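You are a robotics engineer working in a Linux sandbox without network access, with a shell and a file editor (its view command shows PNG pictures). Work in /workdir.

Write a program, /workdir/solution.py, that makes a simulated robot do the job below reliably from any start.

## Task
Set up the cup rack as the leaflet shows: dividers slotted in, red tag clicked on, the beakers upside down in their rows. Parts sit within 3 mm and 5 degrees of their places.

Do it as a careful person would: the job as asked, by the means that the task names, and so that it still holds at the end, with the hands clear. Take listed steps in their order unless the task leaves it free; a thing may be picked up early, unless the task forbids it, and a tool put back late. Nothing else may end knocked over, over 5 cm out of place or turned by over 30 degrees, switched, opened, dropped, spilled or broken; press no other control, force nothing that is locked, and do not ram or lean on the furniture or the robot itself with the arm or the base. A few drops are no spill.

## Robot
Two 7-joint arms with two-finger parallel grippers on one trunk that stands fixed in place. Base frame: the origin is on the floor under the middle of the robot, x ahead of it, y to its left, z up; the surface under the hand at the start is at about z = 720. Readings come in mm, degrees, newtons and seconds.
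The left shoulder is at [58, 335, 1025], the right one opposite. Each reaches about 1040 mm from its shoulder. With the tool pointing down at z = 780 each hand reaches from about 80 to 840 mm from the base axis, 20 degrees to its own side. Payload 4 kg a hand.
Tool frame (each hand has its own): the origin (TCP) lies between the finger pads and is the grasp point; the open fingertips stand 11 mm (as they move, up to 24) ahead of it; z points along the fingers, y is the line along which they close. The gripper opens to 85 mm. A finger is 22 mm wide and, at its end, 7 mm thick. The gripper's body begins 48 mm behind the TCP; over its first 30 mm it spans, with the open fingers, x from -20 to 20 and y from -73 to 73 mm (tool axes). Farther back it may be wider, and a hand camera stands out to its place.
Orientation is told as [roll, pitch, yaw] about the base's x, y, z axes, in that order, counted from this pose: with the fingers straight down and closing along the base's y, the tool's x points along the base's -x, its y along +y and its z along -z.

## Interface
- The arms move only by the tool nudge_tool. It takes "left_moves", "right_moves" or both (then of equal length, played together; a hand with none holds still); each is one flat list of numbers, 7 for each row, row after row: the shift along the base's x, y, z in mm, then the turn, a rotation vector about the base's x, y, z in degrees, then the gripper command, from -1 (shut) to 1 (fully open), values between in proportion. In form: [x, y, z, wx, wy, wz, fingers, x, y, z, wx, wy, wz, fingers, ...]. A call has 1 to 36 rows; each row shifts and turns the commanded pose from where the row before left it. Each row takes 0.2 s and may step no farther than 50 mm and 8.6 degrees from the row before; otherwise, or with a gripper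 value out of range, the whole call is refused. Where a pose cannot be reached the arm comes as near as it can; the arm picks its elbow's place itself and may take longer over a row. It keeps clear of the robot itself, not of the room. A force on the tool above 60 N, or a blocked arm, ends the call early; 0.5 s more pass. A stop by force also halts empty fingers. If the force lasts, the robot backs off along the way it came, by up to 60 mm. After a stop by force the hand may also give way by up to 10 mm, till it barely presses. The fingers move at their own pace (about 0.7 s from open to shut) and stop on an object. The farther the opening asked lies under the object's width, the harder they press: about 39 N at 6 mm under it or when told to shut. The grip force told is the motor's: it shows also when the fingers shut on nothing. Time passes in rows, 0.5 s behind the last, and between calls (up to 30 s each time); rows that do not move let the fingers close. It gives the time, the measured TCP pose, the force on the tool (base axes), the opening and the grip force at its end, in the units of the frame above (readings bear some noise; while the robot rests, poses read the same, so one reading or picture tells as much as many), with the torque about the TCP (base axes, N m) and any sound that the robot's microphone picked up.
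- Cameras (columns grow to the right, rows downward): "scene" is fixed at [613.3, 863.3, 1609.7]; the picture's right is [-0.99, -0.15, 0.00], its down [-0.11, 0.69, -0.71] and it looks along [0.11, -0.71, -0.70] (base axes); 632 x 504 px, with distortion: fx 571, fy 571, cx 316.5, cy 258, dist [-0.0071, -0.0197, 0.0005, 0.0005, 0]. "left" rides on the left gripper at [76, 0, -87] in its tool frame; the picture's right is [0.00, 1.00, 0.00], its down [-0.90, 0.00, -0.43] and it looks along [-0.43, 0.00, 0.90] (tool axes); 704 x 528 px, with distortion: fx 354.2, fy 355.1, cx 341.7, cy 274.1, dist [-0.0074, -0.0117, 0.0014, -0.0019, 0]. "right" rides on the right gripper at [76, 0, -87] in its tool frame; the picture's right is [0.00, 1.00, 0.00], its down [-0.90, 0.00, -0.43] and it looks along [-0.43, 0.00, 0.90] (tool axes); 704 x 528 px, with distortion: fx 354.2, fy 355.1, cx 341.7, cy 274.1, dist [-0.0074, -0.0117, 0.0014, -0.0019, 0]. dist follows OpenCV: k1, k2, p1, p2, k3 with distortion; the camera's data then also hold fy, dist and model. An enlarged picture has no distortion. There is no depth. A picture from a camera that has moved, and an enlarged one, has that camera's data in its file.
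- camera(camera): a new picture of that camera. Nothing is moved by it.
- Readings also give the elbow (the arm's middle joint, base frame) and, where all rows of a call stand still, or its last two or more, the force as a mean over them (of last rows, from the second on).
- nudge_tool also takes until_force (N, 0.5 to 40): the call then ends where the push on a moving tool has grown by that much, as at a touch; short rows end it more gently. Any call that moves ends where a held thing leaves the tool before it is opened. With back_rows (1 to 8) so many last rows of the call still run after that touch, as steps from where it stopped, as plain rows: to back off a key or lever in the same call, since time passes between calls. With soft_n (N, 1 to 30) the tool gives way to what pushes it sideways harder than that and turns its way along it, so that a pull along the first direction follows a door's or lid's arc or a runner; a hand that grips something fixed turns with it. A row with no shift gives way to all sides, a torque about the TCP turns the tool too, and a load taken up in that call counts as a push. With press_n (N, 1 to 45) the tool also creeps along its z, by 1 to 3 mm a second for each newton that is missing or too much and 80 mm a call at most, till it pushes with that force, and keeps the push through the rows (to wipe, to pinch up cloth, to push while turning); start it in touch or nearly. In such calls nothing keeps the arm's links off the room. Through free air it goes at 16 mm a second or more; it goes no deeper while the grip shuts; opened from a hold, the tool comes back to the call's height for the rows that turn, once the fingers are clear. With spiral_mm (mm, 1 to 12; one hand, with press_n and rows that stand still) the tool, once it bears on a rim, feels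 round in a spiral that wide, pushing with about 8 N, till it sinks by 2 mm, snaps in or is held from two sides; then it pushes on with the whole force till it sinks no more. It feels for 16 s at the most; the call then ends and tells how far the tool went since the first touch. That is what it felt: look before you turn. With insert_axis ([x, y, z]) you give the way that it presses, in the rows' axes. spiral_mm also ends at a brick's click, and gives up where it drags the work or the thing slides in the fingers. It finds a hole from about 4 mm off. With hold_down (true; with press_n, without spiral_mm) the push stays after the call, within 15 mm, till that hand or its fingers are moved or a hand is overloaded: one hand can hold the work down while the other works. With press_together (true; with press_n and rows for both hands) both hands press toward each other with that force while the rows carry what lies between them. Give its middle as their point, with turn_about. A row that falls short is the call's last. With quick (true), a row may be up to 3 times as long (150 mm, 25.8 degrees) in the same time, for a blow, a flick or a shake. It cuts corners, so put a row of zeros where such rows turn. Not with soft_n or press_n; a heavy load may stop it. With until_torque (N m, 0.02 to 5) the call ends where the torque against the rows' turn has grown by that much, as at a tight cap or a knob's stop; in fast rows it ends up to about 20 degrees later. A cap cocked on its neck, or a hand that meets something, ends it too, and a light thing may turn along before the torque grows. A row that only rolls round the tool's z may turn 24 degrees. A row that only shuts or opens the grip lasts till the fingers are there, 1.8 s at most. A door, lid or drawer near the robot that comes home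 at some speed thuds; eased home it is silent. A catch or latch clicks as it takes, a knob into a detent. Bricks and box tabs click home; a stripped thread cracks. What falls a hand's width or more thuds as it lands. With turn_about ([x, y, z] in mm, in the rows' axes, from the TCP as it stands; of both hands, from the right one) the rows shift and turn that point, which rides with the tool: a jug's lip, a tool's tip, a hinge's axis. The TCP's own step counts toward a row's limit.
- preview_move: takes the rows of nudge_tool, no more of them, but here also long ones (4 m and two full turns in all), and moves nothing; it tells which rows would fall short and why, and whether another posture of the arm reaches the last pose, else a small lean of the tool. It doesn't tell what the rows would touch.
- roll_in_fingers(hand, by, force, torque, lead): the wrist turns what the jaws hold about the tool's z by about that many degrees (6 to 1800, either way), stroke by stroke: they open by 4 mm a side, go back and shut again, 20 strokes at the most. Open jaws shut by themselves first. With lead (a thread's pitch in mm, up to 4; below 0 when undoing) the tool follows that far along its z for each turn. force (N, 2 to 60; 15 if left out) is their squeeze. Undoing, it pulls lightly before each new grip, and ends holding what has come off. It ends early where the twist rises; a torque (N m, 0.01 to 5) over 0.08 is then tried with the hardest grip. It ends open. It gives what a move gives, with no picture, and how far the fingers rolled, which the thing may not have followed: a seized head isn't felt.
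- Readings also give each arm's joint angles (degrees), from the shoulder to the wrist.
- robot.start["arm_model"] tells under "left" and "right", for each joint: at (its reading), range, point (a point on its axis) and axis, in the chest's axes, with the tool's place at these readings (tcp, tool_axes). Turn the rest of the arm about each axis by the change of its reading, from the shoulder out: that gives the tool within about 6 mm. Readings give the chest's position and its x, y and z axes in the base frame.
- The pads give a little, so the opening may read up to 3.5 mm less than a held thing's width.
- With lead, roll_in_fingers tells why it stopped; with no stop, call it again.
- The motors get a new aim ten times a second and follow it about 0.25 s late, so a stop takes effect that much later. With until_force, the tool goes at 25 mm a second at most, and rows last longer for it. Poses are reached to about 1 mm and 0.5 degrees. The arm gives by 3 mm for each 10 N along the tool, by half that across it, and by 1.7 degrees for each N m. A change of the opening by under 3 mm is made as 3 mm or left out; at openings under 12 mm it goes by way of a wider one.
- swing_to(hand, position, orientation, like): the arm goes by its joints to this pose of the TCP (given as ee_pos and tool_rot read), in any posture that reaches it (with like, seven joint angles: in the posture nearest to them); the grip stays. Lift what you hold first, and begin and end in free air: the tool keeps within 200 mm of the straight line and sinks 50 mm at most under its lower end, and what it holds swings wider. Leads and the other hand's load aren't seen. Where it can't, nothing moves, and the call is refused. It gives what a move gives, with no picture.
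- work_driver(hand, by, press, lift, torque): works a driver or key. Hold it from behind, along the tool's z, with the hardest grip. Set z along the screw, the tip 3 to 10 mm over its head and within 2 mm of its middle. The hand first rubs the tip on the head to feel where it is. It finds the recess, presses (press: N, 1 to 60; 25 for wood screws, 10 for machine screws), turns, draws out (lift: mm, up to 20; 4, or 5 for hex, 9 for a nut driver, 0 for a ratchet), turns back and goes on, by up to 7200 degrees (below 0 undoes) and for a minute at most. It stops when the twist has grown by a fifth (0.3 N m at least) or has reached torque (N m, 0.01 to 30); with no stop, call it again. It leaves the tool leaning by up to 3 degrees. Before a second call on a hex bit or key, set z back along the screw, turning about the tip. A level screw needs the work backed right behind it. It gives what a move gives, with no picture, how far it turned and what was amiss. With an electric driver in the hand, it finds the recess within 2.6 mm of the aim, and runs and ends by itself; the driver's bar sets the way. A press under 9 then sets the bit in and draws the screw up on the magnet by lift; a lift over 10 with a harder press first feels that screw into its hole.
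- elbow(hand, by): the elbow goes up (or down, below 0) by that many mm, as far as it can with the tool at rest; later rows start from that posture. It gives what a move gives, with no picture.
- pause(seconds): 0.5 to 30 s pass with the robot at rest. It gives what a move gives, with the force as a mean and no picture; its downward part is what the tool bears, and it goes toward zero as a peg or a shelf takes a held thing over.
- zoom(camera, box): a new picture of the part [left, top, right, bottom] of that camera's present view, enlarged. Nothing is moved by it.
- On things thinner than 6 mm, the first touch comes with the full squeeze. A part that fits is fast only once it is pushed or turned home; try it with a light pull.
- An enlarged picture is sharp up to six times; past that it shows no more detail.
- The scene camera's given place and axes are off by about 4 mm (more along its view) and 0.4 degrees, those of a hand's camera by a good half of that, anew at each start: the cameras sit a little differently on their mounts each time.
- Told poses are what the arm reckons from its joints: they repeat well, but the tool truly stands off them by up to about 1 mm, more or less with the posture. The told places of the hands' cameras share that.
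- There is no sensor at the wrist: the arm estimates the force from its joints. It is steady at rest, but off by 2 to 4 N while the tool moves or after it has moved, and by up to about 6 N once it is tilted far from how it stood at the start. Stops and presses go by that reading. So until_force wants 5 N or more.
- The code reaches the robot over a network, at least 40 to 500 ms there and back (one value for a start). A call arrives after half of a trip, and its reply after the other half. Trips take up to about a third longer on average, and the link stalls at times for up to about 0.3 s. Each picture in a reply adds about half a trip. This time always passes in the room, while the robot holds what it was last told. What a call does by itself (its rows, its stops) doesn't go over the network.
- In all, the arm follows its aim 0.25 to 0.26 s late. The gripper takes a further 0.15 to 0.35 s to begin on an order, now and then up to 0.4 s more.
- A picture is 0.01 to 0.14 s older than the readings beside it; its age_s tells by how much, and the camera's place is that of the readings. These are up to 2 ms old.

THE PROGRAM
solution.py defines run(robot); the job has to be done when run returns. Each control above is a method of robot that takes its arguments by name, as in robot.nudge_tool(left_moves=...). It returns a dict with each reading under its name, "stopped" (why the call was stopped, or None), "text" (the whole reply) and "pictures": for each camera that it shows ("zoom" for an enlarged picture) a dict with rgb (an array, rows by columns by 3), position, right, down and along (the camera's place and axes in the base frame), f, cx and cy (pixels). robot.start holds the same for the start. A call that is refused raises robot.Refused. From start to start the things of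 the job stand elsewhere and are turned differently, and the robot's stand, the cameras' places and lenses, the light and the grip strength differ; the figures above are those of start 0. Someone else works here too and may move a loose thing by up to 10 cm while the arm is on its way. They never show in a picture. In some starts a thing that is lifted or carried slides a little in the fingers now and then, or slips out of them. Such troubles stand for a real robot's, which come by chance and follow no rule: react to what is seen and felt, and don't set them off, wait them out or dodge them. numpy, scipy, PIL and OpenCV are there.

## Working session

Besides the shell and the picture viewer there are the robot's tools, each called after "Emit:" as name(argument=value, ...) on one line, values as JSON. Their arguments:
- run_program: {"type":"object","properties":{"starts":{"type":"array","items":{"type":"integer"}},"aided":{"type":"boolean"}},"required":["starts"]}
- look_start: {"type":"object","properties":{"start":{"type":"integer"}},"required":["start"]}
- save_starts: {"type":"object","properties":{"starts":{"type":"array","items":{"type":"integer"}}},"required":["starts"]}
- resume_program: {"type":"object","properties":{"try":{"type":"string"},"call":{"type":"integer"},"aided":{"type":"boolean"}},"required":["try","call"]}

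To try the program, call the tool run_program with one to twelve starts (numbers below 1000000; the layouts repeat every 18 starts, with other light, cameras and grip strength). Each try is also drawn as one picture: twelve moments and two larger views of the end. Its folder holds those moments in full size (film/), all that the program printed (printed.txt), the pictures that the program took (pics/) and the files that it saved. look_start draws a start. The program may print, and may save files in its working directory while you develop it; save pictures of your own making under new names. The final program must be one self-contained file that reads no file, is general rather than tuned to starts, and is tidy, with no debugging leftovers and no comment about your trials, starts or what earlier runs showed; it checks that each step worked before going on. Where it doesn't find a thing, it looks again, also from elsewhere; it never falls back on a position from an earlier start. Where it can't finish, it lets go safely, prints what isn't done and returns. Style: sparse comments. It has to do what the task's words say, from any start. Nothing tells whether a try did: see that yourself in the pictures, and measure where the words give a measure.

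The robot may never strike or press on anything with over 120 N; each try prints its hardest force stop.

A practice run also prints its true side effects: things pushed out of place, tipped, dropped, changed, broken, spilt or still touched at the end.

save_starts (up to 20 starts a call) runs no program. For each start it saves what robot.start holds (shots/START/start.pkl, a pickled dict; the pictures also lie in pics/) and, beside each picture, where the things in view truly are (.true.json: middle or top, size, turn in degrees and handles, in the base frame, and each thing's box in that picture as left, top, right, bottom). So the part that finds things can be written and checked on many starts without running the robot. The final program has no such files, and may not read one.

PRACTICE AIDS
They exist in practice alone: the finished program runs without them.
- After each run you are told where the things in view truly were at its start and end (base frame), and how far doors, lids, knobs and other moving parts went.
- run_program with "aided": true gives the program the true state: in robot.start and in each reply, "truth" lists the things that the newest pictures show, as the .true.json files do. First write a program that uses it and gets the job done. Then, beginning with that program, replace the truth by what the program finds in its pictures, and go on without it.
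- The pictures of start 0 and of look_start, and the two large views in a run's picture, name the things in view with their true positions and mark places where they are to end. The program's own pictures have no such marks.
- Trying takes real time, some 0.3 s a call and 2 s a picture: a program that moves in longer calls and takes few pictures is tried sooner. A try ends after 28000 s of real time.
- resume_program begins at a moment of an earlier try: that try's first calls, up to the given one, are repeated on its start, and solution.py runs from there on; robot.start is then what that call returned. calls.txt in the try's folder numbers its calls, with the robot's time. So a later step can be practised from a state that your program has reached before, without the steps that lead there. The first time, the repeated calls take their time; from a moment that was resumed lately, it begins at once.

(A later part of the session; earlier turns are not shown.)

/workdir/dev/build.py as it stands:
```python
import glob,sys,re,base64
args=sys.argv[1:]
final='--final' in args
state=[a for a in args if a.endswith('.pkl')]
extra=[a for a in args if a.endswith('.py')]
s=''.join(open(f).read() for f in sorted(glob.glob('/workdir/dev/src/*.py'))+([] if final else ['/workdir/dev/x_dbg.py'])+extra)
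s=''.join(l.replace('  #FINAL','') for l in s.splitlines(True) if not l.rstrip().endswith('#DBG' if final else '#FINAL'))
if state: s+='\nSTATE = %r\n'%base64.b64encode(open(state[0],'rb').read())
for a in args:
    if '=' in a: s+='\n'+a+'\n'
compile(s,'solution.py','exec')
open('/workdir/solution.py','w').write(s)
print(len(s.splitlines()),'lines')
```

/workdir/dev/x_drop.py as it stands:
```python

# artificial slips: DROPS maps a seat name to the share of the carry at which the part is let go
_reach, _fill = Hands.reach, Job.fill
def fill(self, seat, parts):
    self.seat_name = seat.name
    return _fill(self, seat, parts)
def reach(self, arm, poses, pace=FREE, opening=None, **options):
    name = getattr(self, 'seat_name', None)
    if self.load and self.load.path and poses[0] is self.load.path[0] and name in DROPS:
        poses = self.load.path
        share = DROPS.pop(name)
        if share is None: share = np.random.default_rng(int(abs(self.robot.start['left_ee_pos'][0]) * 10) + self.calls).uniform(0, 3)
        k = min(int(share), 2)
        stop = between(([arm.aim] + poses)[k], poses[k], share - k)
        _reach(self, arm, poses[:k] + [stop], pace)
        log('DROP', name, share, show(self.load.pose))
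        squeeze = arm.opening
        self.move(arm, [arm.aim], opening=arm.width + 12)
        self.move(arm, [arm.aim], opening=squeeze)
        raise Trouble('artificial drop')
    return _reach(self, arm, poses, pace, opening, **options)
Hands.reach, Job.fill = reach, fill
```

```bash
cd /workdir && sed -n '14,120p' runs/056_start1000/log.txt | cut -c1-210
```

```text
  #9 140.4 move left 5 rows to [761.4 287.7 915.4] off [ 2.1 -0.1 -0.6] 0.20 w 85.3 F [-1.9 -1.  -1.6] q [  18.   48.   33.   68.  145.  -52. -154.]   
  study long [733.69, 243.92, 737.36] ypr [-0.75, 0.4, 62.42] votes [1.14, 1.19] [154.4 107.9] eye [ 796.1  282.  1018.5]
     [732.5, 243.97, 737.2] ypr [-0.69, 0.19, 59.83] ['0.98 11.9', '0.98 -3.7']
found long [732.5, 243.97, 737.2] ypr [-0.69, 0.19, 59.83] stray mouth 89.42200938521168
  #11 156.1 move left 7 rows to [634.3 245.1 847.7] off [ 1.1 -0.5 -1.4] 0.35 w 51.2 F [-0.2  1.9 -3.6] q [  26.   36.   21.  109.  132.   -9. -145.]   
  #12 160.6 move right 12 rows to [ 486.1 -488.3  980. ] off [-1.  -0.6  0.6] 0.15 w 85.3 F [ 0.   0.7 -0.4] q [-28.  17. -10. 100.   4.  53.  -3.]   
take long left cost 21.4 [732.5, 243.97, 737.2] ypr [-0.69, 0.19, 59.83] -> [731.42, 244.36, 736.99] ypr [-0.63, 0.19, 59.83] share 0.97 hold [-98.2, 10.94, 6.36] ypr [26.7, -14.64, 116.68] 37.81887912676037
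  #14 162.8 move left 3 rows to [633.3 245.4 780. ] off [ 1.5 -0.9 -1. ] 0.38 w 51.2 F [-0.8  0.5  0.2] q [  12.   44.    1.  111.  129.    6. -138.]   
  #15 165.1 move left 7 rows to [632.7 246.1 748.9] off [ 1.6 -0.1  0.3] 0.43 w 51.2 F [-0.4 -1.2  0.5] q [   8.   48.   -4.  111.  137.   12. -145.] {'until_force': 8}  
  #16 166.8 move left 1 rows to [632.7 246.1 748.9] off [ 1.2 -1.2  2.8] 0.29 w 37.2 F [-3.  -1.3  6.5] q [   9.   47.   -3.  110.  136.   10. -144.]   
  gripped at 166.8
  #17 168.1 move left 11 rows to [633.3 245.4 800. ] off [  1.2  -0.  -42.4] 0.35 w 25.2 F [ 2.4  0.1 -2.1] q [  10.   46.   -2.  110.  135.    9. -144.] {'until_force': 25} stopped in row 3 (left hand): the he
TROUBLE front long divider: the left hand did not arrive (stopped in row 3 (left hand): the held thing left the tool; the commanded pose is now the measured one)
CHECKPOINT 17
  #18 169.8 move left 1 rows to [634.5 245.4 757.6] off [-0.1  0.   0.1] 0.00 w 50.4 F [ 2.3  0.1 -2.3] q [  10.   46.   -2.  110.  135.    9. -144.]   
  #19 171.3 move left 3 rows to [634.4 245.3 787.6] off [0.6 0.  1. ] 0.10 w 50.4 F [-1.4  0.7 -1.5] q [  14.   42.    5.  110.  131.    3. -142.]   
  #20 172.9 move left 3 rows to [634.4 245.3 847.9] off [-0.   0.1 -0. ] 0.10 w 50.4 F [ 1.   0.4 -0.6] q [  26.   36.   22.  109.  133.  -10. -146.]   
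  #21 176.9 move right 11 rows to [ 678.1 -131.9 1035.4] off [ 0.1 -2.4  1.9] 0.18 w 85.3 F [-0.5 -0.6 -0.9] q [  9.  39. -19.  56.  14.  72.  -7.]   
  rack [726.8, -115.67, 718.54] ypr [-90.08, -0.09, -0.15] share 0.87
  #23 183.8 move left 11 rows to [ 711.6  225.5 1024.7] off [-0.4 -0.   1.1] 0.19 w 85.3 F [-2.3  0.4 -2. ] q [  16.   43.   27.   51.  151.  -79. -132.]   
  divider shares [np.float64(0.95), np.float64(0.94), np.float64(0.95)]
noted [('short', 765, 151, 747), ('short', 766, 191, 747), ('short', 765, 111, 747)]
  divider shares [np.float64(0.94)]
noted []
  #25 190.5 move left 8 rows to [660.3 312.  910.4] off [ 0.9 -0.6  0.1] 0.21 w 85.3 F [-0.8  1.3 -1.6] q [  19.   34.   30.   96.  141.  -34. -141.]   
  study long [733.27, 244.62, 738.66] ypr [179.58, 0.86, -78.62] votes [1.71, 2.01] [232.4 182.6] eye [ 688.5  307.8 1016.7]
  #27 197.6 move right 8 rows to [724.9 -33.5 909.3] off [ 0.1 -0.9  0.3] 0.35 w 85.3 F [ 1.4 -1.1 -1.4] q [ -6.  52. -40.  79.  13.  23.  21.]   
  study long [734.05, 244.05, 736.63] ypr [-0.96, 0.11, 62.28] votes [1.14, 1.18] [154.6 107.2] eye [ 735.5  -38.8 1019.7]
     [732.74, 244.15, 737.31] ypr [-0.68, 0.21, 59.99] ['0.98 9.6', '0.98 -2.4']
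  #29 206.2 move right 10 rows to [500.7 114.9 910.8] off [ 0.3 -2.1  0.9] 0.28 w 85.3 F [-0.6  0.  -1.9] q [ 47.  33.  -0. 118. -15. -24.   9.]   
  study long [734.21, 243.94, 736.14] ypr [-0.86, 0.03, 62.11] votes [1.07, 1.12] [144.4 102.2] eye [ 488.1  101.5 1020.7]
     [733.11, 243.96, 737.29] ypr [-0.69, 0.22, 59.99] ['0.99 11.1', '0.99 -3.4']
found long [733.11, 243.96, 737.29] ypr [-0.69, 0.22, 59.99] stray mouth 89.43746112504488
  #31 223.1 move left 4 rows to [512.7 334.7 980. ] off [ 0.1 -0.2  1.3] 0.50 w 85.3 F [-0.9  0.2 -1.7] q [  44.   24.   64.  102.  151.  -59. -151.]   
  #32 227.6 move right 16 rows to [ 486.1 -488.3  980. ] off [ 0.3 -2.4 -0.1] 0.24 w 85.3 F [-0.6  0.1  0.2] q [  6.  18.  35. 101. -14.  54.  14.]   
  #33 229.5 move left 1 rows to [512.7 334.7 980. ] off [ 0.6 -0.3  1. ] 0.23 w 85.3 F [-0.5  1.5 -1.6] q [  44.   25.   64.  102.  151.  -59. -151.]   
  #34 232.3 move left 5 rows to [601.6 245.5 845. ] off [-0.2 -0.1  1.7] 0.31 w 51.2 F [ 0.7  1.5 -1.4] q [  35.   51.   51.   82.  139.  -66. -158.]   
  #35 233.6 move right 1 rows to [ 486.1 -488.3  980. ] off [ 0.3 -2.   0.1] 0.30 w 85.3 F [-1.1 -0.7 -1.4] q [  6.  18.  35. 101. -14.  54.  14.]   
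take long left cost 25.1 [733.11, 243.96, 737.29] ypr [-0.69, 0.22, 59.99] -> [731.39, 243.76, 737.18] ypr [-0.77, 0.22, 59.99] share 0.98 hold [-131.58, 9.55, 5.51] ypr [0.19, -0.11, 120.01] 37.87084041295798
  #37 236.3 move left 2 rows to [599.9 245.5 778.7] off [ 0.7 -0.9  2.1] 0.26 w 51.2 F [ 0.2  1.1 -1.6] q [  34.   56.   48.   85.  134.  -59. -154.]   
  #38 238.7 move left 7 rows to [599.3 246.2 747.5] off [ 0.2 -0.2  0.8] 0.20 w 51.2 F [ 1.6  2.7 -2.5] q [  34.   59.   46.   86.  132.  -56. -152.] {'until_force': 8}  
  #39 240.8 move left 1 rows to [599.3 246.2 747.5] off [0.6 0.4 2.5] 0.32 w 28.3 F [0.  2.9 0.2] q [  34.   59.   46.   86.  132.  -56. -153.]   
  #40 242.9 move left 1 rows to [599.3 246.2 747.5] off [-0.2 -0.9  2.6] 0.24 w 2.7 F [-3.  -0.2  3.9] q [  34.   59.   46.   86.  132.  -56. -153.]   
  gripped at 242.9
  #41 246.8 move left 11 rows to [599.9 245.5 798.7] off [ 0.7 -0.5  1.4] 0.24 w 2.7 F [-0.5  0.7 -2.5] q [  35.   54.   48.   85.  136.  -61. -156.] {'until_force': 25}  
  #42 250.1 move left 12 rows to [ 599.9  245.5 1093.3] off [ 0.2 -0.3  1.9] 0.31 w 2.7 F [ 0.9  1.5 -3.2] q [  33.   40.   61.   52.  145. -102. -167.]   
  #43 251.3 move left 1 rows to [ 601.6  245.5 1093.3] off [ 0.6 -0.2  1.4] 0.23 w 2.7 F [ 0.9  2.1 -3.6] q [  33.   41.   60.   52.  144. -102. -167.]   
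  #44 252.5 move right 1 rows to [ 486.1 -488.3  980. ] off [ 0.3 -2.   0.1] 0.30 w 85.3 F [-0.7 -0.4 -1.6] q [  6.  18.  35. 101. -14.  54.  14.]   
hand over [657.6, -86.75, 1131.18] ypr [-101.15, -6.32, 30.0] [40.84, -0.0, 30.67] ypr [180.0, -15.0, 180.0]
  #45 260.1 move left 19 rows to [ 681.5   42.9 1119.4] off [-0.3 -0.8  1.8] 0.38 w 2.7 F [-0.8 -0.9 -1.1] q [ 46.  33.  42.  61. 151. -62. -89.]   
  #46 264.0 move right 15 rows to [ 522.4 -121.1 1226.6] off [ 0.3 -0.9 -0.4] 0.40 w 85.3 F [-0.9  0.5 -3.8] q [ 50.  -3.   3. 105.  61.  47.   4.]   
  in the air [0.21, -0.69, -0.15] ypr [-0.26, -0.76, 0.78] 0.9912280701754386
  notches 3.5 -0.8
  #49 269.7 move right 10 rows to [ 605.4 -124.2 1209.9] off [ 1.  -1.3 -1.1] 0.30 w 32.3 F [-1.8 -0.3 -2.8] q [37. 16. 16. 66.  5. 68. 61.] {'until_force': 8}  
  #50 273.0 move right 12 rows to [ 633.9 -120.3 1162.1] off [ 0.6 -1.2 -1.2] 0.30 w 32.3 F [-0.2 -0.2 -2.9] q [35. 20. 16. 70.  4. 60. 61.] {'until_force': 8}  
  #51 274.8 move right 1 rows to [ 633.9 -120.3 1162.1] off [ 0.4 -1.2 -0.8] 0.18 w 2.7 F [-0.2 -0.5 -2.8] q [35. 20. 15. 70.  4. 60. 62.]   
  #52 276.5 move left 1 rows to [ 681.5   42.9 1119.4] off [-0.  -0.9  1.1] 0.05 w 30.0 F [-0.3  1.4 -0.4] q [ 46.  33.  42.  61. 151. -63. -89.]   
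  #53 278.6 move left 6 rows to [ 653.3   54.7 1171. ] off [-0.2 -0.9  0.6] 0.05 w 30.0 F [-1.   1.2 -1.7] q [ 48.  29.  44.  59. 154. -69. -91.]   
  #54 280.0 move left 2 rows to [ 629.7   64.6 1214. ] off [-0.2 -0.8  0.2] 0.05 w 30.0 F [ 0.3  1.  -4.2] q [ 49.  26.  46.  56. 156. -75. -92.]   
  #55 284.1 move left 15 rows to [512.7 334.7 980. ] off [-0.4  0.1  0.7] 0.23 w 30.0 F [-0.8  0.5 -0.3] q [  46.   26.   67.  102.  149.  -60. -149.]   
  #56 287.7 move right 13 rows to [ 691.7 -156.3  872.1] off [ 1.5 -0.8 -0.4] 0.23 w 2.7 F [ 0.2 -1.2  0.9] q [ 11.  54.   6.  55. -21.  71.  89.]   
  side view (array([ 514.3, -132.9,  873.5]), np.float64(4.7)) now False 10.9
  #57 295.6 move left 31 rows to [ 514.3 -132.9  873.5] off [-1.4 -2.1  1.1] 0.30 w 85.3 F [-1.5 -0.4 -1.5] q [  58.   48.   -5.  114.  132.   52. -162.]   
  rack [726.83, -116.2, 718.63] ypr [-90.12, -0.16, 0.08] share 0.80
  rack [724.91, -115.51, 718.97] ypr [-89.94, 0.05, 0.09] share 0.84
  held [1.98, 0.05, -0.47] ypr [-0.14, 0.26, 0.35] share 0.95 views 2
  notches 7.4 -1.8
  #60 302.5 move right 3 rows to [ 691.3 -155.8  834.9] off [ 1.3 -1.4 -1. ] 0.41 w 2.7 F [-0.5 -1.5  0.8] q [  9.  56.   4.  58. -22.  65.  92.]   
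  #61 303.7 move right 1 rows to [ 690.4 -154.7  834.9] off [ 0.7 -1.3 -1.3] 0.34 w 2.7 F [ 0.2 -1.6  0.3] q [  9.  56.   4.  58. -22.  65.  92.]   
  #62 308.0 move right 17 rows to [ 690.4 -154.7  774.9] off [ 1.7 -1.1  2.1] 0.35 w 2.7 F [-1.1 -1.3  4.9] q [ 10.  60.   4.  60. -21.  60.  92.] {'until_force': 8}  
  height 0.06865213266462433
  #63 309.3 move right 2 rows to [ 690.4 -154.7  768.9] off [ 1.7 -1.1  8. ] 0.43 w 2.7 F [-4.1 -1.9 13.4] q [ 10.  60.   4.  60. -21.  59.  92.] {'until_force': 18}  
  #64 310.6 move right 2 rows to [ 690.4 -154.7  775.4] off [ 1.7 -1.1  1.5] 0.43 w 2.7 F [-0.2 -0.7  4.7] q [ 10.  60.   4.  60. -21.  59.  92.]   
  #65 312.8 move right 1 rows to [ 690.4 -154.7  775.4] off [ 1.6 -1.2  1.5] 0.29 w 19.9 F [ 0.4 -1.   0.9] q [ 10.  60.   4.  60. -21.  60.  92.]   
  #66 314.3 move right 3 rows to [ 690.5 -154.7  805.4] off [ 0.8 -1.4 -1.3] 0.38 w 19.9 F [ 0.6 -0.8 -0.3] q [ 10.  58.   4.  59. -20.  62.  91.]   
  #67 315.5 move right 1 rows to [ 690.5 -154.7  847.4] off [ 0.8 -1.7 -2. ] 0.24 w 19.9 F [ 0.2 -1.1 -1.1] q [ 10.  55.   4.  57. -19.  67.  90.]   
  rack [726.97, -116.23, 718.93] ypr [-90.14, -0.2, 0.05] share 0.80
  rack [724.72, -115.64, 719.0] ypr [-89.92, 0.05, 0.02] share 0.79
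seated front long divider [0.26, 0.93, 0.28] ypr [0.01, 0.02, 0.54] share 0.72
  #71 331.4 move left 43 rows to [432.7 334.7 920. ] off [-1.1 -0.1  2.3] 0.57 w 85.3 F [ 1.   0.3 -1.2] q [  56.   24.   76.  122.  143.  -48. -138.]   
  #72 335.6 move right 14 rows to [ 486.1 -488.3  980. ] off [ 0.1 -0.7 -0.5] 0.42 w 19.9 F [ 0.1 -0.3 -0.2] q [ 12.  19.  43. 102. -18.  55.  18.]   
```

```bash
cd /workdir && python3 dev/build.py dev/x_drop.py 'UNTIL="left short divider"' 'DROPS={"back long divider":None,"front long divider":None,"right short divider":None,"left short divider":None}'; cat dev/rep.py
```

```text
2599 lines
import sys,glob,re
for d in sorted(sum([glob.glob(f'/workdir/runs/{a}*') for a in sys.argv[1:]],[])):
    L=open(d+'/log.txt').read().splitlines()
    print('==',d.split('/')[-1], [l for l in L if l.startswith('  #')][-1][:14])
    offs=[]; g=0
    for i,l in enumerate(L):
        if l.startswith('seated'):
            v=eval(re.search(r'\[.*?\]',l).group(0)); sh=float(l[-4:])
            n=l.split(' [')[0][7:]
            offs.append(f"{n.split()[0][0]}{n.split()[1][0] if 'beaker' not in n else ''}{(v[0]**2+v[1]**2)**.5:.1f}"+(f"/z{v[2]:.1f}" if 'beaker' not in n else '')+(f"({sh})" if sh<0.8 else ''))
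        if l.startswith('  gripped'): g=float(l.split()[-1])
        if 'left the tool' in l and l.startswith('  #'): print('    slip after',round(float(l.split()[1])-g,1),'s')
        if 'it sank and bears' in l: offs.append('SPIRAL'); continue
        if l.startswith(('TROUBLE','TRUE')) and 'left the tool' not in l or l.startswith('  #') and 'left the tool' in l or ('heard' in l and 'snap' not in l) or (l.startswith('  #') and 'stopped' in l and 'as much as was asked' not in l):
            print('   ',re.sub(r'q \[.*?\]','',l)[:200])
        if l.startswith('  held'):
            v=eval(re.search(r'\[.*?\]',l).group(0)); r=eval(re.findall(r'\[.*?\]',l)[1])
            if max(map(abs,v))>3.5 or max(map(abs,r))>3 or float(l.split("share")[1][:5])<0.75: print('   ',l)
    print('   ',' '.join(offs))
    p=open(d+'/printed.txt').read()
    if 'Traceback' in p: print('   ',p.strip().splitlines()[-3:])
```

Emit:
run_program(starts=[417,418,419,420,422,423,424,425,426,427,428,429], aided=true)

```text
start 417: the program ran to its end; ended at 333 s after 182 calls; force stops 0; side effects: none; picture: runs/057_start417/film.png
truly, at the start (base frame, mm): 
truly, at the end (base frame, mm): 
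back long divider: artificial drop
front long divider: artificial drop
right short divider: artificial drop
left short divider: the left hand did not arrive (stopped in row 5 (left hand): the held thing left the tool; the commanded pose is now the measured one)
not done: red tag, brown beaker 1, brown beaker 2, brown beaker 3, brown beaker 4, green beaker 1, green beaker 2, green beaker 3, green beaker 4, white beaker 1, white beaker 2, white beaker 3, white beaker 4

start 418: the program ran to its end; ended at 442 s after 212 calls; force stops 0; side effects: none; picture: runs/057_start418/film.png
truly, at the start (base frame, mm): 
truly, at the end (base frame, mm): 
back long divider: artificial drop
front long divider: artificial drop
right short divider: artificial drop
left short divider: artificial drop
left short divider: the left hand did not arrive (out of reach)
not done: red tag, brown beaker 1, brown beaker 2, brown beaker 3, brown beaker 4, green beaker 1, green beaker 2, green beaker 3, green beaker 4, white beaker 1, white beaker 2, white beaker 3, white beaker 4

start 419: the program ran to its end; ended at 740 s after 292 calls; force stops 0; side effects: none; picture: runs/057_start419/film.png
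truly, at the start (base frame, mm): 
truly, at the end (base frame, mm): 
back long divider: artificial drop
back long divider: the left hand did not arrive (stopped in row 3 (left hand): the force on the tool changed by as much as was asked; the commanded pose now lies on the row's line, as far along as the tool got)
back long divider: it had to be freed first
front long divider: artificial drop
right short divider: artificial drop
left short divider: artificial drop
not done: red tag, brown beaker 1, brown beaker 2, brown beaker 3, brown beaker 4, green beaker 1, green beaker 2, green beaker 3, green beaker 4, white beaker 1, white beaker 2, white beaker 3, white beaker 4

start 420: the program ran to its end; ended at 1063 s after 346 calls; force stops 0; side effects: none; picture: runs/057_start420/film.png
truly, at the start (base frame, mm): 
truly, at the end (base frame, mm): 
back long divider: artificial drop
front long divider: artificial drop
right short divider: artificial drop
right short divider: it had to be freed first
right short divider: it had to be freed first
right short divider: it had to be freed first
right short divider: it had to be freed first
right short divider: it had to be freed first
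right short divider: no arm can get at it
right short divider: it had to be freed first
right short divider: it had to be freed first
right short divider: it had to be freed first
right short divider: it had to be freed first
right short divider: it had to be freed first
right short divider: it had to be freed first
right short divider: it had to be freed first
stopped: the right short divider could not be put in
Traceback
not done: right short divider, middle short divider, left short divider, red tag, brown beaker 1, brown beaker 2, brown beaker 3, brown beaker 4, green beaker 1, green beaker 2, green beaker 3, green beaker 4, white beaker 1, white beaker 2, white beaker 3, white beaker 4

start 422: the program ran to its end; ended at 861 s after 326 calls; force stops 0; side effects: none; picture: runs/057_start422/film.png
truly, at the start (base frame, mm): cup rack middle [717.0, -16.0, 747.0], turned -90.0 degrees; long divider middle [727.0, 356.0, 747.0], turned 180.0 degrees; long divider middle [727.0, 318.0, 747.0], turned 180.0 degrees; short divider middle [763.0, 278.0, 747.0], turned 180.0 degrees; short divider middle [763.0, 238.0, 747.0], turned 180.0 degrees; short divider middle [763.0, 198.0, 747.0], turned 180.0 degrees; espresso beaker middle [617.0, -306.0, 763.0], turned 0.0 degrees; espresso beaker middle [617.0, -232.0, 763.0], turned 0.0 degrees; espresso beaker middle [763.0, -380.0, 763.0], turned 0.0 degrees; espresso beaker middle [617.0, -380.0, 763.0], turned 0.0 degrees; espresso beaker middle [836.0, -306.0, 763.0], turned 0.0 degrees; espresso beaker middle [836.0, -232.0, 763.0], turned 0.0 degrees; espresso beaker middle [763.0, -306.0, 763.0], turned 0.0 degrees; espresso beaker middle [763.0, -232.0, 763.0], turned 0.0 degrees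; espresso beaker middle [690.0, -306.0, 763.0], turned 0.0 degrees; espresso beaker middle [690.0, -232.0, 763.0], turned 0.0 degrees
truly, at the end (base frame, mm): cup rack middle [713.0, -16.0, 747.0], turned -90.0 degrees; long divider middle [686.0, -16.0, 749.0], turned 90.0 degrees; long divider middle [755.0, -16.0, 749.0], turned -90.0 degrees; short divider middle [720.0, -16.0, 749.0], turned -180.0 degrees; short divider middle [720.0, 53.0, 749.0], turned 180.0 degrees; short divider middle [721.0, -85.0, 749.0], turned 0.0 degrees; espresso beaker middle [617.0, -306.0, 763.0], turned 0.0 degrees; espresso beaker middle [617.0, -232.0, 763.0], turned 0.0 degrees; espresso beaker middle [763.0, -380.0, 763.0], turned 0.0 degrees; espresso beaker middle [617.0, -380.0, 763.0], turned 0.0 degrees; espresso beaker middle [836.0, -306.0, 763.0], turned 0.0 degrees; espresso beaker middle [836.0, -232.0, 763.0], turned 0.0 degrees; espresso beaker middle [763.0, -306.0, 763.0], turned 0.0 degrees; espresso beaker middle [763.0, -232.0, 763.0], turned 0.0 degrees; espresso beaker middle [690.0, -306.0, 763.0], turned 0.0 degrees; espresso beaker middle [690.0, -232.0, 763.0], turned 0.0 degrees
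back long divider: artificial drop
front long divider: artificial drop
right short divider: artificial drop
right short divider: it had to be freed first
right short divider: it had to be freed first
right short divider: the left hand did not arrive (stopped in row 5 (left hand): the held thing left the tool; the commanded pose is now the measured one)
right short divider: it had to be freed first
left short divider: artificial drop
not done: red tag, brown beaker 1, brown beaker 2, brown beaker 3, brown beaker 4, green beaker 1, green beaker 2, green beaker 3, green beaker 4, white beaker 1, white beaker 2, white beaker 3, white beaker 4

start 423: the program ran to its end; ended at 357 s after 163 calls; force stops 0; side effects: rack long0 on the floor; picture: runs/057_start423/film.png
truly, at the start (base frame, mm): cup rack middle [682.0, -116.0, 747.0], turned -90.0 degrees; long divider middle [723.0, 253.0, 747.0], turned -178.0 degrees; long divider middle [725.0, 215.0, 747.0], turned -178.0 degrees; short divider middle [762.0, 176.0, 747.0], turned -178.0 degrees; short divider middle [764.0, 136.0, 747.0], turned -178.0 degrees; short divider middle [765.0, 96.0, 747.0], turned -178.0 degrees; espresso beaker middle [617.0, -406.0, 763.0], turned 0.0 degrees; espresso beaker middle [617.0, -332.0, 763.0], turned 0.0 degrees; espresso beaker middle [763.0, -480.0, 763.0], turned 0.0 degrees; espresso beaker middle [617.0, -480.0, 763.0], turned 0.0 degrees; espresso beaker middle [836.0, -406.0, 763.0], turned 0.0 degrees; espresso beaker middle [836.0, -332.0, 763.0], turned 0.0 degrees; espresso beaker middle [763.0, -406.0, 763.0], turned 0.0 degrees; espresso beaker middle [763.0, -332.0, 763.0], turned 0.0 degrees; espresso beaker middle [690.0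, -406.0, 763.0], turned 0.0 degrees; espresso beaker middle [690.0, -332.0, 763.0], turned 0.0 degrees
truly, at the end (base frame, mm): cup rack middle [681.0, -115.0, 747.0], turned -90.0 degrees; long divider middle [249.0, 708.0, 1.0], turned -165.0 degrees; long divider middle [725.0, -115.0, 749.0], turned 90.0 degrees; short divider middle [764.0, 174.0, 747.0], turned -178.0 degrees; short divider middle [765.0, 134.0, 747.0], turned -178.0 degrees; short divider middle [767.0, 95.0, 747.0], turned -178.0 degrees; espresso beaker middle [617.0, -406.0, 763.0], turned 0.0 degrees; espresso beaker middle [617.0, -332.0, 763.0], turned 0.0 degrees; espresso beaker middle [763.0, -480.0, 763.0], turned 0.0 degrees; espresso beaker middle [617.0, -480.0, 763.0], turned 0.0 degrees; espresso beaker middle [836.0, -406.0, 763.0], turned 0.0 degrees; espresso beaker middle [836.0, -332.0, 763.0], turned 0.0 degrees; espresso beaker middle [763.0, -406.0, 763.0], turned 0.0 degrees; espresso beaker middle [763.0, -332.0, 763.0], turned 0.0 degrees; espresso beaker middle [690.0, -406.0, 763.0], turned 0.0 degrees; espresso beaker middle [690.0, -332.0, 763.0], turned 0.0 degrees
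back long divider: artificial drop
front long divider: artificial drop
front long divider: it was not found
front long divider: it was not found
front long divider: it was not found
stopped: the front long divider could not be put in
Traceback
not done: front long divider, right short divider, middle short divider, left short divider, red tag, brown beaker 1, brown beaker 2, brown beaker 3, brown beaker 4, green beaker 1, green beaker 2, green beaker 3, green beaker 4, white beaker 1, white beaker 2, white beaker 3, white beaker 4

start 424: the program ran to its end; ended at 512 s after 224 calls; force stops 0; side effects: none; picture: runs/057_start424/film.png
truly, at the start (base frame, mm): cup rack middle [717.0, -116.0, 747.0], turned -90.0 degrees; long divider middle [731.0, 269.0, 747.0], turned 179.0 degrees; long divider middle [731.0, 231.0, 747.0], turned 179.0 degrees; short divider middle [766.0, 190.0, 747.0], turned 179.0 degrees; short divider middle [766.0, 150.0, 747.0], turned 179.0 degrees; short divider middle [765.0, 110.0, 747.0], turned 179.0 degrees; espresso beaker middle [617.0, -406.0, 763.0], turned 0.0 degrees; espresso beaker middle [617.0, -332.0, 763.0], turned 0.0 degrees; espresso beaker middle [763.0, -480.0, 763.0], turned 0.0 degrees; espresso beaker middle [617.0, -480.0, 763.0], turned 0.0 degrees; espresso beaker middle [836.0, -406.0, 763.0], turned 0.0 degrees; espresso beaker middle [836.0, -332.0, 763.0], turned 0.0 degrees; espresso beaker middle [763.0, -406.0, 763.0], turned 0.0 degrees; espresso beaker middle [763.0, -332.0, 763.0], turned 0.0 degrees; espresso beaker middle [690.0, -406.0, 763.0], turned 0.0 degrees; espresso beaker middle [690.0, -332.0, 763.0], turned 0.0 degrees
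truly, at the end (base frame, mm): cup rack middle [716.0, -115.0, 747.0], turned -90.0 degrees; long divider middle [690.0, -115.0, 749.0], turned 90.0 degrees; long divider middle [759.0, -115.0, 749.0], turned 90.0 degrees; short divider middle [725.0, -47.0, 749.0], turned 180.0 degrees; short divider middle [724.0, -115.0, 749.0], turned -180.0 degrees; short divider middle [725.0, -184.0, 749.0], turned -180.0 degrees; espresso beaker middle [617.0, -406.0, 763.0], turned 0.0 degrees; espresso beaker middle [617.0, -332.0, 763.0], turned 0.0 degrees; espresso beaker middle [617.0, -480.0, 763.0], turned 0.0 degrees; espresso beaker middle [836.0, -406.0, 763.0], turned 0.0 degrees; espresso beaker middle [836.0, -332.0, 763.0], turned 0.0 degrees; espresso beaker middle [763.0, -406.0, 763.0], turned 0.0 degrees; espresso beaker middle [763.0, -332.0, 763.0], turned 0.0 degrees; espresso beaker middle [690.0, -406.0, 763.0], turned 0.0 degrees; espresso beaker middle [690.0, -332.0, 763.0], turned 0.0 degrees; espresso beaker middle [690.0, -480.0, 763.0], turned 0.0 degrees
back long divider: artificial drop
front long divider: artificial drop
right short divider: artificial drop
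left short divider: artificial drop
not done: red tag, brown beaker 1, brown beaker 2, brown beaker 3, brown beaker 4, green beaker 1, green beaker 2, green beaker 3, green beaker 4, white beaker 1, white beaker 2, white beaker 3, white beaker 4

start 425: the program ran to its end; ended at 753 s after 299 calls; force stops 0; side effects: none; picture: runs/057_start425/film.png
truly, at the start (base frame, mm): cup rack middle [717.0, -116.0, 747.0], turned -90.0 degrees; long divider middle [727.0, 256.0, 747.0], turned 180.0 degrees; long divider middle [727.0, 218.0, 747.0], turned 180.0 degrees; short divider middle [763.0, 178.0, 747.0], turned 180.0 degrees; short divider middle [763.0, 138.0, 747.0], turned 180.0 degrees; short divider middle [763.0, 98.0, 747.0], turned 180.0 degrees; espresso beaker middle [617.0, -406.0, 763.0], turned 0.0 degrees; espresso beaker middle [617.0, -332.0, 763.0], turned 0.0 degrees; espresso beaker middle [763.0, -480.0, 763.0], turned 0.0 degrees; espresso beaker middle [617.0, -480.0, 763.0], turned 0.0 degrees; espresso beaker middle [836.0, -406.0, 763.0], turned 0.0 degrees; espresso beaker middle [836.0, -332.0, 763.0], turned 0.0 degrees; espresso beaker middle [763.0, -406.0, 763.0], turned 0.0 degrees; espresso beaker middle [763.0, -332.0, 763.0], turned 0.0 degrees; espresso beaker middle [690.0, -406.0, 763.0], turned 0.0 degrees; espresso beaker middle [690.0, -332.0, 763.0], turned 0.0 degrees
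truly, at the end (base frame, mm): cup rack middle [716.0, -116.0, 747.0], turned -90.0 degrees; long divider middle [690.0, -116.0, 749.0], turned 90.0 degrees; long divider middle [759.0, -116.0, 749.0], turned -90.0 degrees; short divider middle [725.0, -48.0, 749.0], turned -180.0 degrees; short divider middle [725.0, -117.0, 749.0], turned -180.0 degrees; short divider middle [724.0, -185.0, 749.0], turned -180.0 degrees; espresso beaker middle [617.0, -406.0, 763.0], turned 0.0 degrees; espresso beaker middle [617.0, -332.0, 763.0], turned 0.0 degrees; espresso beaker middle [763.0, -480.0, 763.0], turned 0.0 degrees; espresso beaker middle [617.0, -480.0, 763.0], turned 0.0 degrees; espresso beaker middle [836.0, -406.0, 763.0], turned 0.0 degrees; espresso beaker middle [836.0, -332.0, 763.0], turned 0.0 degrees; espresso beaker middle [763.0, -406.0, 763.0], turned 0.0 degrees; espresso beaker middle [763.0, -332.0, 763.0], turned 0.0 degrees; espresso beaker middle [690.0, -406.0, 763.0], turned 0.0 degrees; espresso beaker middle [690.0, -332.0, 763.0], turned 0.0 degrees
back long divider: artificial drop
front long divider: artificial drop
front long divider: no arm can bring it there
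right short divider: artificial drop
left short divider: artificial drop
not done: red tag, brown beaker 1, brown beaker 2, brown beaker 3, brown beaker 4, green beaker 1, green beaker 2, green beaker 3, green beaker 4, white beaker 1, white beaker 2, white beaker 3, white beaker 4

start 426: the program ran to its end; ended at 347 s after 167 calls; force stops 0; side effects: rack long0 on the floor; picture: runs/057_start426/film.png
truly, at the start (base frame, mm): 
truly, at the end (base frame, mm): 
back long divider: artificial drop
front long divider: it was not found
front long divider: it was not found
front long divider: it was not found
stopped: the front long divider could not be put in
Traceback
not done: front long divider, right short divider, middle short divider, left short divider, red tag, brown beaker 1, brown beaker 2, brown beaker 3, brown beaker 4, green beaker 1, green beaker 2, green beaker 3, green beaker 4, white beaker 1, white beaker 2, white beaker 3, white beaker 4

start 427: the program ran to its end; ended at 512 s after 219 calls; force stops 0; side effects: none; picture: runs/057_start427/film.png
truly, at the start (base frame, mm): 
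truly, at the end (base frame, mm): 
back long divider: artificial drop
front long divider: artificial drop
right short divider: artificial drop
left short divider: artificial drop
not done: red tag, brown beaker 1, brown beaker 2, brown beaker 3, brown beaker 4, green beaker 1, green beaker 2, green beaker 3, green beaker 4, white beaker 1, white beaker 2, white beaker 3, white beaker 4

start 428: the program ran to its end; ended at 606 s after 244 calls; force stops 0; side effects: none; picture: runs/057_start428/film.png
truly, at the start (base frame, mm): cup rack middle [713.0, -55.0, 747.0], turned -91.0 degrees; long divider middle [727.0, 306.0, 747.0], turned 180.0 degrees; long divider middle [727.0, 268.0, 747.0], turned 180.0 degrees; short divider middle [763.0, 228.0, 747.0], turned 180.0 degrees; short divider middle [763.0, 188.0, 747.0], turned 180.0 degrees; short divider middle [763.0, 148.0, 747.0], turned 180.0 degrees; espresso beaker middle [617.0, -356.0, 763.0], turned 0.0 degrees; espresso beaker middle [617.0, -282.0, 763.0], turned 0.0 degrees; espresso beaker middle [763.0, -430.0, 763.0], turned 0.0 degrees; espresso beaker middle [617.0, -430.0, 763.0], turned 0.0 degrees; espresso beaker middle [836.0, -356.0, 763.0], turned 0.0 degrees; espresso beaker middle [836.0, -282.0, 763.0], turned 0.0 degrees; espresso beaker middle [763.0, -356.0, 763.0], turned 0.0 degrees; espresso beaker middle [763.0, -282.0, 763.0], turned 0.0 degrees; espresso beaker middle [690.0, -356.0, 763.0], turned 0.0 degrees; espresso beaker middle [690.0, -282.0, 763.0], turned 0.0 degrees
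truly, at the end (base frame, mm): cup rack middle [711.0, -55.0, 747.0], turned -91.0 degrees; long divider middle [684.0, -55.0, 749.0], turned 89.0 degrees; long divider middle [754.0, -56.0, 749.0], turned 89.0 degrees; short divider middle [720.0, 13.0, 749.0], turned 179.0 degrees; short divider middle [719.0, -56.0, 749.0], turned 179.0 degrees; short divider middle [718.0, -124.0, 749.0], turned 179.0 degrees; espresso beaker middle [617.0, -356.0, 763.0], turned 0.0 degrees; espresso beaker middle [617.0, -282.0, 763.0], turned 0.0 degrees; espresso beaker middle [763.0, -430.0, 763.0], turned 0.0 degrees; espresso beaker middle [617.0, -430.0, 763.0], turned 0.0 degrees; espresso beaker middle [836.0, -356.0, 763.0], turned 0.0 degrees; espresso beaker middle [836.0, -282.0, 763.0], turned 0.0 degrees; espresso beaker middle [763.0, -356.0, 763.0], turned 0.0 degrees; espresso beaker middle [763.0, -282.0, 763.0], turned 0.0 degrees; espresso beaker middle [690.0, -356.0, 763.0], turned 0.0 degrees; espresso beaker middle [690.0, -282.0, 763.0], turned 0.0 degrees
back long divider: artificial drop
back long divider: it had to be freed first
front long divider: artificial drop
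right short divider: artificial drop
left short divider: artificial drop
not done: red tag, brown beaker 1, brown beaker 2, brown beaker 3, brown beaker 4, green beaker 1, green beaker 2, green beaker 3, green beaker 4, white beaker 1, white beaker 2, white beaker 3, white beaker 4

start 429: the program ran to its end; ended at 1110 s after 452 calls; force stops 0; side effects: rack cross0 on the floor; picture: runs/057_start429/film.png
truly, at the start (base frame, mm): 
truly, at the end (base frame, mm): 
back long divider: artificial drop
front long divider: artificial drop
right short divider: the right hand did not arrive (stopped in row 5 (right hand): the held thing left the tool; the commanded pose is now the measured one)
left short divider: artificial drop
left short divider: it had to be freed first
left short divider: no arm can bring it there
left short divider: it was not found
left short divider: it was not found
left short divider: it was not found
stopped: the left short divider could not be put in
Traceback
not done: left short divider, red tag, brown beaker 1, brown beaker 2, brown beaker 3, brown beaker 4, green beaker 1, green beaker 2, green beaker 3, green beaker 4, white beaker 1, white beaker 2, white beaker 3, white beaker 4
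```

```bash
cd /workdir; for s in 423 426; do echo == $s; grep -v "divider shares\|^noted\|study\|^     \[" runs/057_start$s/log.txt | awk '/take long/{c++} c>=1' | sed 's/q \[[^]]*\]//' | cut -c1-190 | grep -n "take\|DROP\|TROUBLE\|heard\|found\|hand over\|seated\|drag" | head -30; done
```

```text
== 423
1:take long left cost 6.5 [725.94, 213.12, 746.92] ypr [1.97, -0.0, 0.0] -> [725.76, 213.05, 746.96] ypr [2.04, 0.0, -0.0] share 1.00 hold [-79.35, 0.0, 22.85] ypr [0.0, -25.0, 180.0] 3
8:DROP back long divider 2.4462678157143327 [739.15, -36.13, 819.04] ypr [-64.52, -0.2, 0.09]
11:TROUBLE back long divider: artificial drop
26:take long left cost 5.6 [727.73, 212.71, 746.98] ypr [1.98, 0.0, 0.0] -> [727.51, 213.08, 746.96] ypr [1.9, 0.0, 0.0] share 1.00 hold [-14.05, 0.0, 22.38] ypr [0.0, -35.0, 180.0] 3
51:seated back long divider [-0.23, 0.16, 0.31] ypr [0.26, 0.05, 0.13] share 0.76
55:take long left cost 5.2 [725.84, 251.02, 746.71] ypr [1.96, -0.0, 0.0] -> [725.16, 250.43, 746.71] ypr [2.01, -0.0, 0.0] share 1.00 hold [-6.34, 0.0, 22.67] ypr [0.0, -15.0, 180.0] 3
62:DROP front long divider 0.9624174598238187 [725.42, 250.0, 816.9] ypr [2.08, 0.1, -0.1]
63:  #62 151.4 move left 1 rows to [718.8 250.2 838.5] off [ 1.2 -0.7  1. ] 0.13 w 12.2 F [ 0.4 -0.5 -0.4]    heard: thud, thud
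65:TROUBLE front long divider: artificial drop
89:TROUBLE front long divider: it was not found
110:TROUBLE front long divider: it was not found
128:TROUBLE front long divider: it was not found
== 426
1:take long left cost 6.6 [720.55, 355.14, 746.81] ypr [-3.03, -0.0, 0.0] -> [720.57, 355.63, 746.85] ypr [-3.04, -0.0, 0.0] share 1.00 hold [-44.85, 0.0, 22.85] ypr [0.0, -25.0, 180.0] 3
8:DROP back long divider 0.8740849284887293 [719.93, 355.04, 811.27] ypr [-3.04, 0.1, -0.0]
10:  #17 32.7 move left 1 rows to [675.8 358.  833.8] off [-1.2 -0.5  1.1] 0.24 w 0.0 F [ 2.4 -0.2 -0.7]    heard: thud
11:TROUBLE back long divider: artificial drop
40:take long left cost 6.4 [718.07, 318.14, 746.95] ypr [-3.02, 0.0, 0.0] -> [717.23, 317.85, 746.97] ypr [-3.03, 0.0, 0.0] share 1.00 hold [-14.05, 0.0, 22.38] ypr [0.0, -35.0, 180.0] 3
63:seated back long divider [-0.06, -0.49, 0.33] ypr [-0.03, -0.09, 0.04] share 0.74
65:TROUBLE front long divider: it was not found
93:TROUBLE front long divider: it was not found
120:TROUBLE front long divider: it was not found
```

```bash
cd /workdir && for s in 420 429; do echo == $s; cat runs/057_start$s/log.txt | sed 's/q \[[^]]*\]//' | cut -c1-200 | grep -n "take\|DROP\|TROUBLE\|heard\|found\|hand over\|seated\|drag\|CHECKP" | tail -64; done
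```

```text
== 420
86:seated back long divider [0.02, -0.15, 0.61] ypr [0.08, 0.14, 0.43] share 0.73
87:CHECKPOINT 65
92:take long left cost 13.1 [727.69, 320.72, 746.96] ypr [0.43, 0.0, 0.0] -> [728.25, 318.47, 747.0] ypr [0.4, 0.0, 0.0] share 1.00 hold [-79.35, 0.0, 22.85] ypr [0.0, -25.0, 180.0] 3
99:DROP front long divider 0.4104598233102067 [727.29, 318.23, 786.14] ypr [0.25, -0.1, -0.09]
102:TROUBLE front long divider: artificial drop
103:CHECKPOINT 77
116:take long left cost 3.7 [726.08, 320.35, 746.98] ypr [0.86, 0.0, 0.0] -> [725.78, 318.86, 747.03] ypr [0.83, 0.0, 0.0] share 1.00 hold [-6.34, 0.0, 22.67] ypr [0.0, -15.0, 180.0] 3
141:seated front long divider [-0.16, 0.32, 0.4] ypr [-0.13, 0.01, 0.54] share 0.76
142:CHECKPOINT 106
145:take short left cost 4.5 [765.12, 200.08, 746.65] ypr [0.52, -0.0, -0.0] -> [764.69, 199.07, 746.77] ypr [0.47, 0.0, 0.0] share 1.00 hold [-6.34, 0.0, 22.67] ypr [0.0, -15.0, 180.0] 3
152:DROP right short divider 1.2398286907763414 [759.5, 167.09, 817.47] ypr [1.05, 0.0, -0.1]
155:TROUBLE right short divider: artificial drop
156:CHECKPOINT 116
175:found short [760.78, 183.02, 736.48] ypr [-179.44, -0.02, 62.82] stray mouth -89.45177079173804
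177:drag [720.38, 182.63, 766.69] ypr [0.0, 0.0, 180.0] [-20.   -0.2   0. ]
183:TROUBLE right short divider: it had to be freed first
184:CHECKPOINT 135
202:found short [745.59, 182.93, 736.87] ypr [0.47, -0.23, -62.73] stray mouth -89.41168730747752
204:drag [745.59, 182.93, 767.1] ypr [-45.0, 0.0, 180.0] [  0.2 -20.    0. ]
209:TROUBLE right short divider: it had to be freed first
210:CHECKPOINT 152
228:found short [746.74, 183.1, 736.6] ypr [-179.53, 0.15, 63.16] stray mouth -89.45695419308315
230:drag [781.22, 189.36, 769.16] ypr [-45.0, -20.0, 180.0] [20.   0.2  0. ]
236:TROUBLE right short divider: it had to be freed first
237:CHECKPOINT 170
255:found short [760.63, 183.06, 736.56] ypr [-179.49, 0.03, 62.65] stray mouth -89.47560684675332
257:drag [714.3, 188.63, 769.04] ypr [-45.0, -20.0, 180.0] [-20.   -0.2   0. ]
263:TROUBLE right short divider: it had to be freed first
264:CHECKPOINT 188
282:found short [746.08, 183.28, 736.63] ypr [0.45, -0.19, -63.26] stray mouth -89.45196188122041
284:drag [780.56, 189.52, 769.19] ypr [-45.0, -20.0, 180.0] [20.   0.2  0. ]
290:TROUBLE right short divider: it had to be freed first
291:CHECKPOINT 206
309:found short [761.88, 183.47, 736.67] ypr [0.5, -0.03, -62.29] stray mouth -89.48053961987131
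310:TROUBLE right short divider: no arm can get at it
311:CHECKPOINT 218
327:found short [762.47, 183.27, 736.59] ypr [-179.42, -0.03, 62.56] stray mouth -89.44066950213349
329:drag [722.07, 182.86, 766.85] ypr [0.0, 0.0, 180.0] [-20.   -0.2   0. ]
335:TROUBLE right short divider: it had to be freed first
336:CHECKPOINT 234
354:found short [748.17, 182.77, 736.51] ypr [0.43, -0.14, -63.39] stray mouth -89.49474458957269
356:drag [748.17, 182.77, 766.65] ypr [-90.0, 0.0, 180.0] [  0.2 -20.    0. ]
361:TROUBLE right short divider: it had to be freed first
362:CHECKPOINT 251
382:found short [748.6, 183.07, 736.61] ypr [0.46, -0.2, -63.36] stray mouth -89.4447892666665
384:drag [783.09, 189.32, 769.17] ypr [-45.0, -20.0, 180.0] [20.   0.2  0. ]
390:TROUBLE right short divider: it had to be freed first
391:CHECKPOINT 271
409:found short [762.68, 183.32, 736.63] ypr [0.58, 0.05, -62.5] stray mouth -89.44849039677956
411:drag [722.28, 182.92, 766.91] ypr [0.0, 0.0, 180.0] [-20.   -0.2   0. ]
417:TROUBLE right short divider: it had to be freed first
418:CHECKPOINT 289
436:found short [746.98, 182.98, 736.9] ypr [0.5, -0.18, -62.35] stray mouth -89.40218594001927
438:drag [746.98, 182.98, 767.18] ypr [-45.0, 0.0, 180.0] [  0.2 -20.    0. ]
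443:TROUBLE right short divider: it had to be freed first
444:CHECKPOINT 306
462:found short [747.66, 183.02, 736.6] ypr [-179.53, 0.21, 63.48] stray mouth -89.42793144373883
464:drag [782.15, 189.27, 769.16] ypr [-45.0, -20.0, 180.0] [20.   0.2  0. ]
470:TROUBLE right short divider: it had to be freed first
471:CHECKPOINT 324
489:found short [763.88, 183.27, 736.56] ypr [0.57, 0.02, -62.58] stray mouth -89.43871436699038
491:drag [723.48, 182.86, 766.81] ypr [0.0, 0.0, 180.0] [-20.   -0.2   0. ]
497:TROUBLE right short divider: it had to be freed first
498:CHECKPOINT 342
== 429
12:CHECKPOINT 8
14:take long right cost 3.4 [801.59, -208.34, 746.98] ypr [-39.69, -0.0, 0.0] -> [801.03, -209.9, 747.02] ypr [-39.65, -0.0, 0.0] share 1.00 hold [-6.34, 0.0, 22.67] ypr [0.0, -15.0, 180.0] 3
21:DROP back long divider 2.0049913524862104 [699.38, -346.34, 818.51] ypr [-87.62, 0.1, 0.1]
24:TROUBLE back long divider: artificial drop
25:CHECKPOINT 17
44:found long [688.59, -332.71, 773.92] ypr [96.39, 3.02, -86.72] stray mouth 6.217696531798519
47:take long right cost 5.7 [688.59, -332.71, 773.92] ypr [96.39, 3.02, -86.72] -> [687.64, -328.86, 773.92] ypr [96.42, 3.02, -86.72] share 0.91 hold [-35.5, -16.54, 0.0] ypr [26.98, 0.0, -90.0] 42.0
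56:hand over [450.0, -0.0, 1041.32] ypr [-157.14, -38.94, -132.83] [14.05, 0.0, -22.38] ypr [180.0, 35.0, -0.0]
70:hand over [543.77, -340.18, 1007.3] ypr [103.52, -79.59, -15.83] [40.84, -0.0, 22.67] ypr [180.0, -15.0, 180.0]
100:seated back long divider [-0.25, -0.02, 0.34] ypr [0.12, 0.03, 0.79] share 0.75
101:CHECKPOINT 79
103:take long right cost 4.2 [825.91, -178.82, 746.97] ypr [-39.71, -0.0, 0.0] -> [824.44, -180.4, 747.02] ypr [-39.71, -0.0, 0.0] share 1.00 hold [-44.85, 0.0, 22.85] ypr [0.0, -25.0, 180.0] 3
110:DROP front long divider 2.6076992858523074 [603.88, -389.69, 817.06] ypr [-116.23, 0.2, -0.27]
113:TROUBLE front long divider: artificial drop
114:CHECKPOINT 88
133:found long [586.93, -373.04, 759.23] ypr [-116.35, 12.32, 94.66] stray mouth -27.35082898227938
136:take long right cost 2.5 [586.93, -373.04, 759.23] ypr [-116.35, 12.32, 94.66] -> [585.89, -371.32, 759.18] ypr [-116.42, 12.32, 94.66] share 0.97 hold [-2.53, 11.56, 0.0] ypr [-167.64, 0.0, -90.0] 42
145:hand over [500.03, -181.34, 986.91] ypr [32.33, -31.03, 123.33] [40.84, 0.0, -22.67] ypr [180.0, 15.0, -0.0]
158:hand over [543.81, -340.0, 1023.05] ypr [50.83, 13.13, 149.8] [-51.82, -0.0, -24.32] ypr [-0.0, 45.0, -0.0]
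171:hand over [500.03, -181.34, 987.19] ypr [70.0, 9.98, 179.01] [44.85, 0.0, -22.85] ypr [180.0, 25.0, -0.0]
184:hand over [543.81, -340.0, 1002.16] ypr [176.4, -87.49, -88.61] [10.35, -0.0, 22.85] ypr [180.0, -25.0, 180.0]
214:seated front long divider [-0.2, -0.05, 0.41] ypr [-0.01, -0.0, 0.69] share 0.74
215:CHECKPOINT 174
217:take short right cost 2.7 [752.0, -324.65, 746.99] ypr [-39.64, -0.0, 0.0] -> [752.33, -325.31, 747.1] ypr [-39.69, -0.0, 0.0] share 0.99 hold [-6.34, 0.0, 22.67] ypr [0.0, -15.0, 180.0] 3
224:TROUBLE right short divider: the right hand did not arrive (stopped in row 5 (right hand): the held thing left the tool; the commanded pose is now the measured one)
225:CHECKPOINT 181
237:take short right cost 2.4 [750.74, -322.81, 747.05] ypr [-39.69, -0.0, 0.0] -> [751.77, -320.18, 747.14] ypr [-39.6, 0.0, 0.0] share 0.98 hold [-6.34, 0.0, 22.67] ypr [0.0, -15.0, 180.0] 3
261:seated right short divider [-0.09, 0.74, 0.69] ypr [-0.01, 0.12, -0.59] share 0.88
262:CHECKPOINT 208
265:take short right cost 4.0 [777.66, -293.55, 746.99] ypr [-39.7, 0.0, -0.0] -> [778.0, -294.29, 747.09] ypr [-39.69, 0.0, -0.0] share 1.00 hold [-6.34, 0.0, 22.67] ypr [0.0, -15.0, 180.0] 3
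288:seated middle short divider [-0.19, 0.21, 1.58] ypr [0.04, 0.18, -0.57] share 0.87
289:CHECKPOINT 228
292:take short right cost 4.1 [804.4, -262.47, 747.07] ypr [-39.66, -0.0, -0.0] -> [803.85, -263.19, 747.13] ypr [-39.66, 0.0, 0.0] share 0.98 hold [-6.34, 0.0, 22.67] ypr [0.0, -15.0, 180.0] 3
299:DROP left short divider 2.3666117886424742 [679.68, -359.39, 829.35] ypr [-43.48, -0.1, 0.29]
302:TROUBLE left short divider: artificial drop
303:CHECKPOINT 238
322:found short [697.64, -341.04, 732.91] ypr [-42.24, 1.16, -62.82] stray mouth -132.83317497568783
325:drag [667.67, -313.83, 764.02] ypr [-45.0, 0.0, 180.0] [-74.   67.2   0. ]
331:TROUBLE left short divider: it had to be freed first
332:CHECKPOINT 258
350:found short [627.18, -277.87, 733.8] ypr [-40.07, 0.11, -53.8] stray mouth -130.14888235168044
354:take short right cost 20.9 [627.18, -277.87, 733.8] ypr [-40.07, 0.11, -53.8] -> [627.94, -279.15, 733.69] ypr [-40.3, 0.11, -53.8] share 0.99 hold [-97.04, -7.46, 5.46] ypr [-0.09, -0.06, -126.2] 35.
364:hand over [450.0, 0.0, 1080.35] ypr [131.85, -19.14, -32.62] [17.32, -0.0, 24.32] ypr [180.0, -45.0, 180.0]
373:  hand over failed: it is not in the fingers as it should be
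375:hand over [450.0, 0.0, 1080.35] ypr [131.85, -19.14, -32.62] [17.32, -0.0, 24.32] ypr [180.0, -45.0, 180.0]
384:  hand over failed: it is not in the fingers as it should be
386:hand over [450.0, 0.0, 1080.35] ypr [131.85, -19.14, -32.62] [17.32, -0.0, 24.32] ypr [180.0, -45.0, 180.0]
394:  hand over failed: it is not in the fingers as it should be
396:hand over [450.0, 0.0, 1080.35] ypr [131.85, -19.14, -32.62] [17.32, -0.0, 24.32] ypr [180.0, -45.0, 180.0]
404:  hand over failed: it is not in the fingers as it should be
406:hand over [450.0, 0.0, 1080.35] ypr [131.85, -19.14, -32.62] [17.32, -0.0, 24.32] ypr [180.0, -45.0, 180.0]
415:  hand over failed: it is not in the fingers as it should be
417:hand over [450.0, 0.0, 1080.35] ypr [131.85, -19.14, -32.62] [17.32, -0.0, 24.32] ypr [180.0, -45.0, 180.0]
425:  hand over failed: it is not in the fingers as it should be
426:TROUBLE left short divider: no arm can bring it there
427:CHECKPOINT 338
431:  #343 879.3 move right 1 rows to [ 742.4 -193.6  751.6] off [-1.   0.4  0.9] 0.20 w 20.1 F [-1.1  0.9  1.4]    heard: thud
460:TROUBLE left short divider: it was not found
461:CHECKPOINT 380
488:TROUBLE left short divider: it was not found
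489:CHECKPOINT 415
516:TROUBLE left short divider: it was not found
517:CHECKPOINT 450
```

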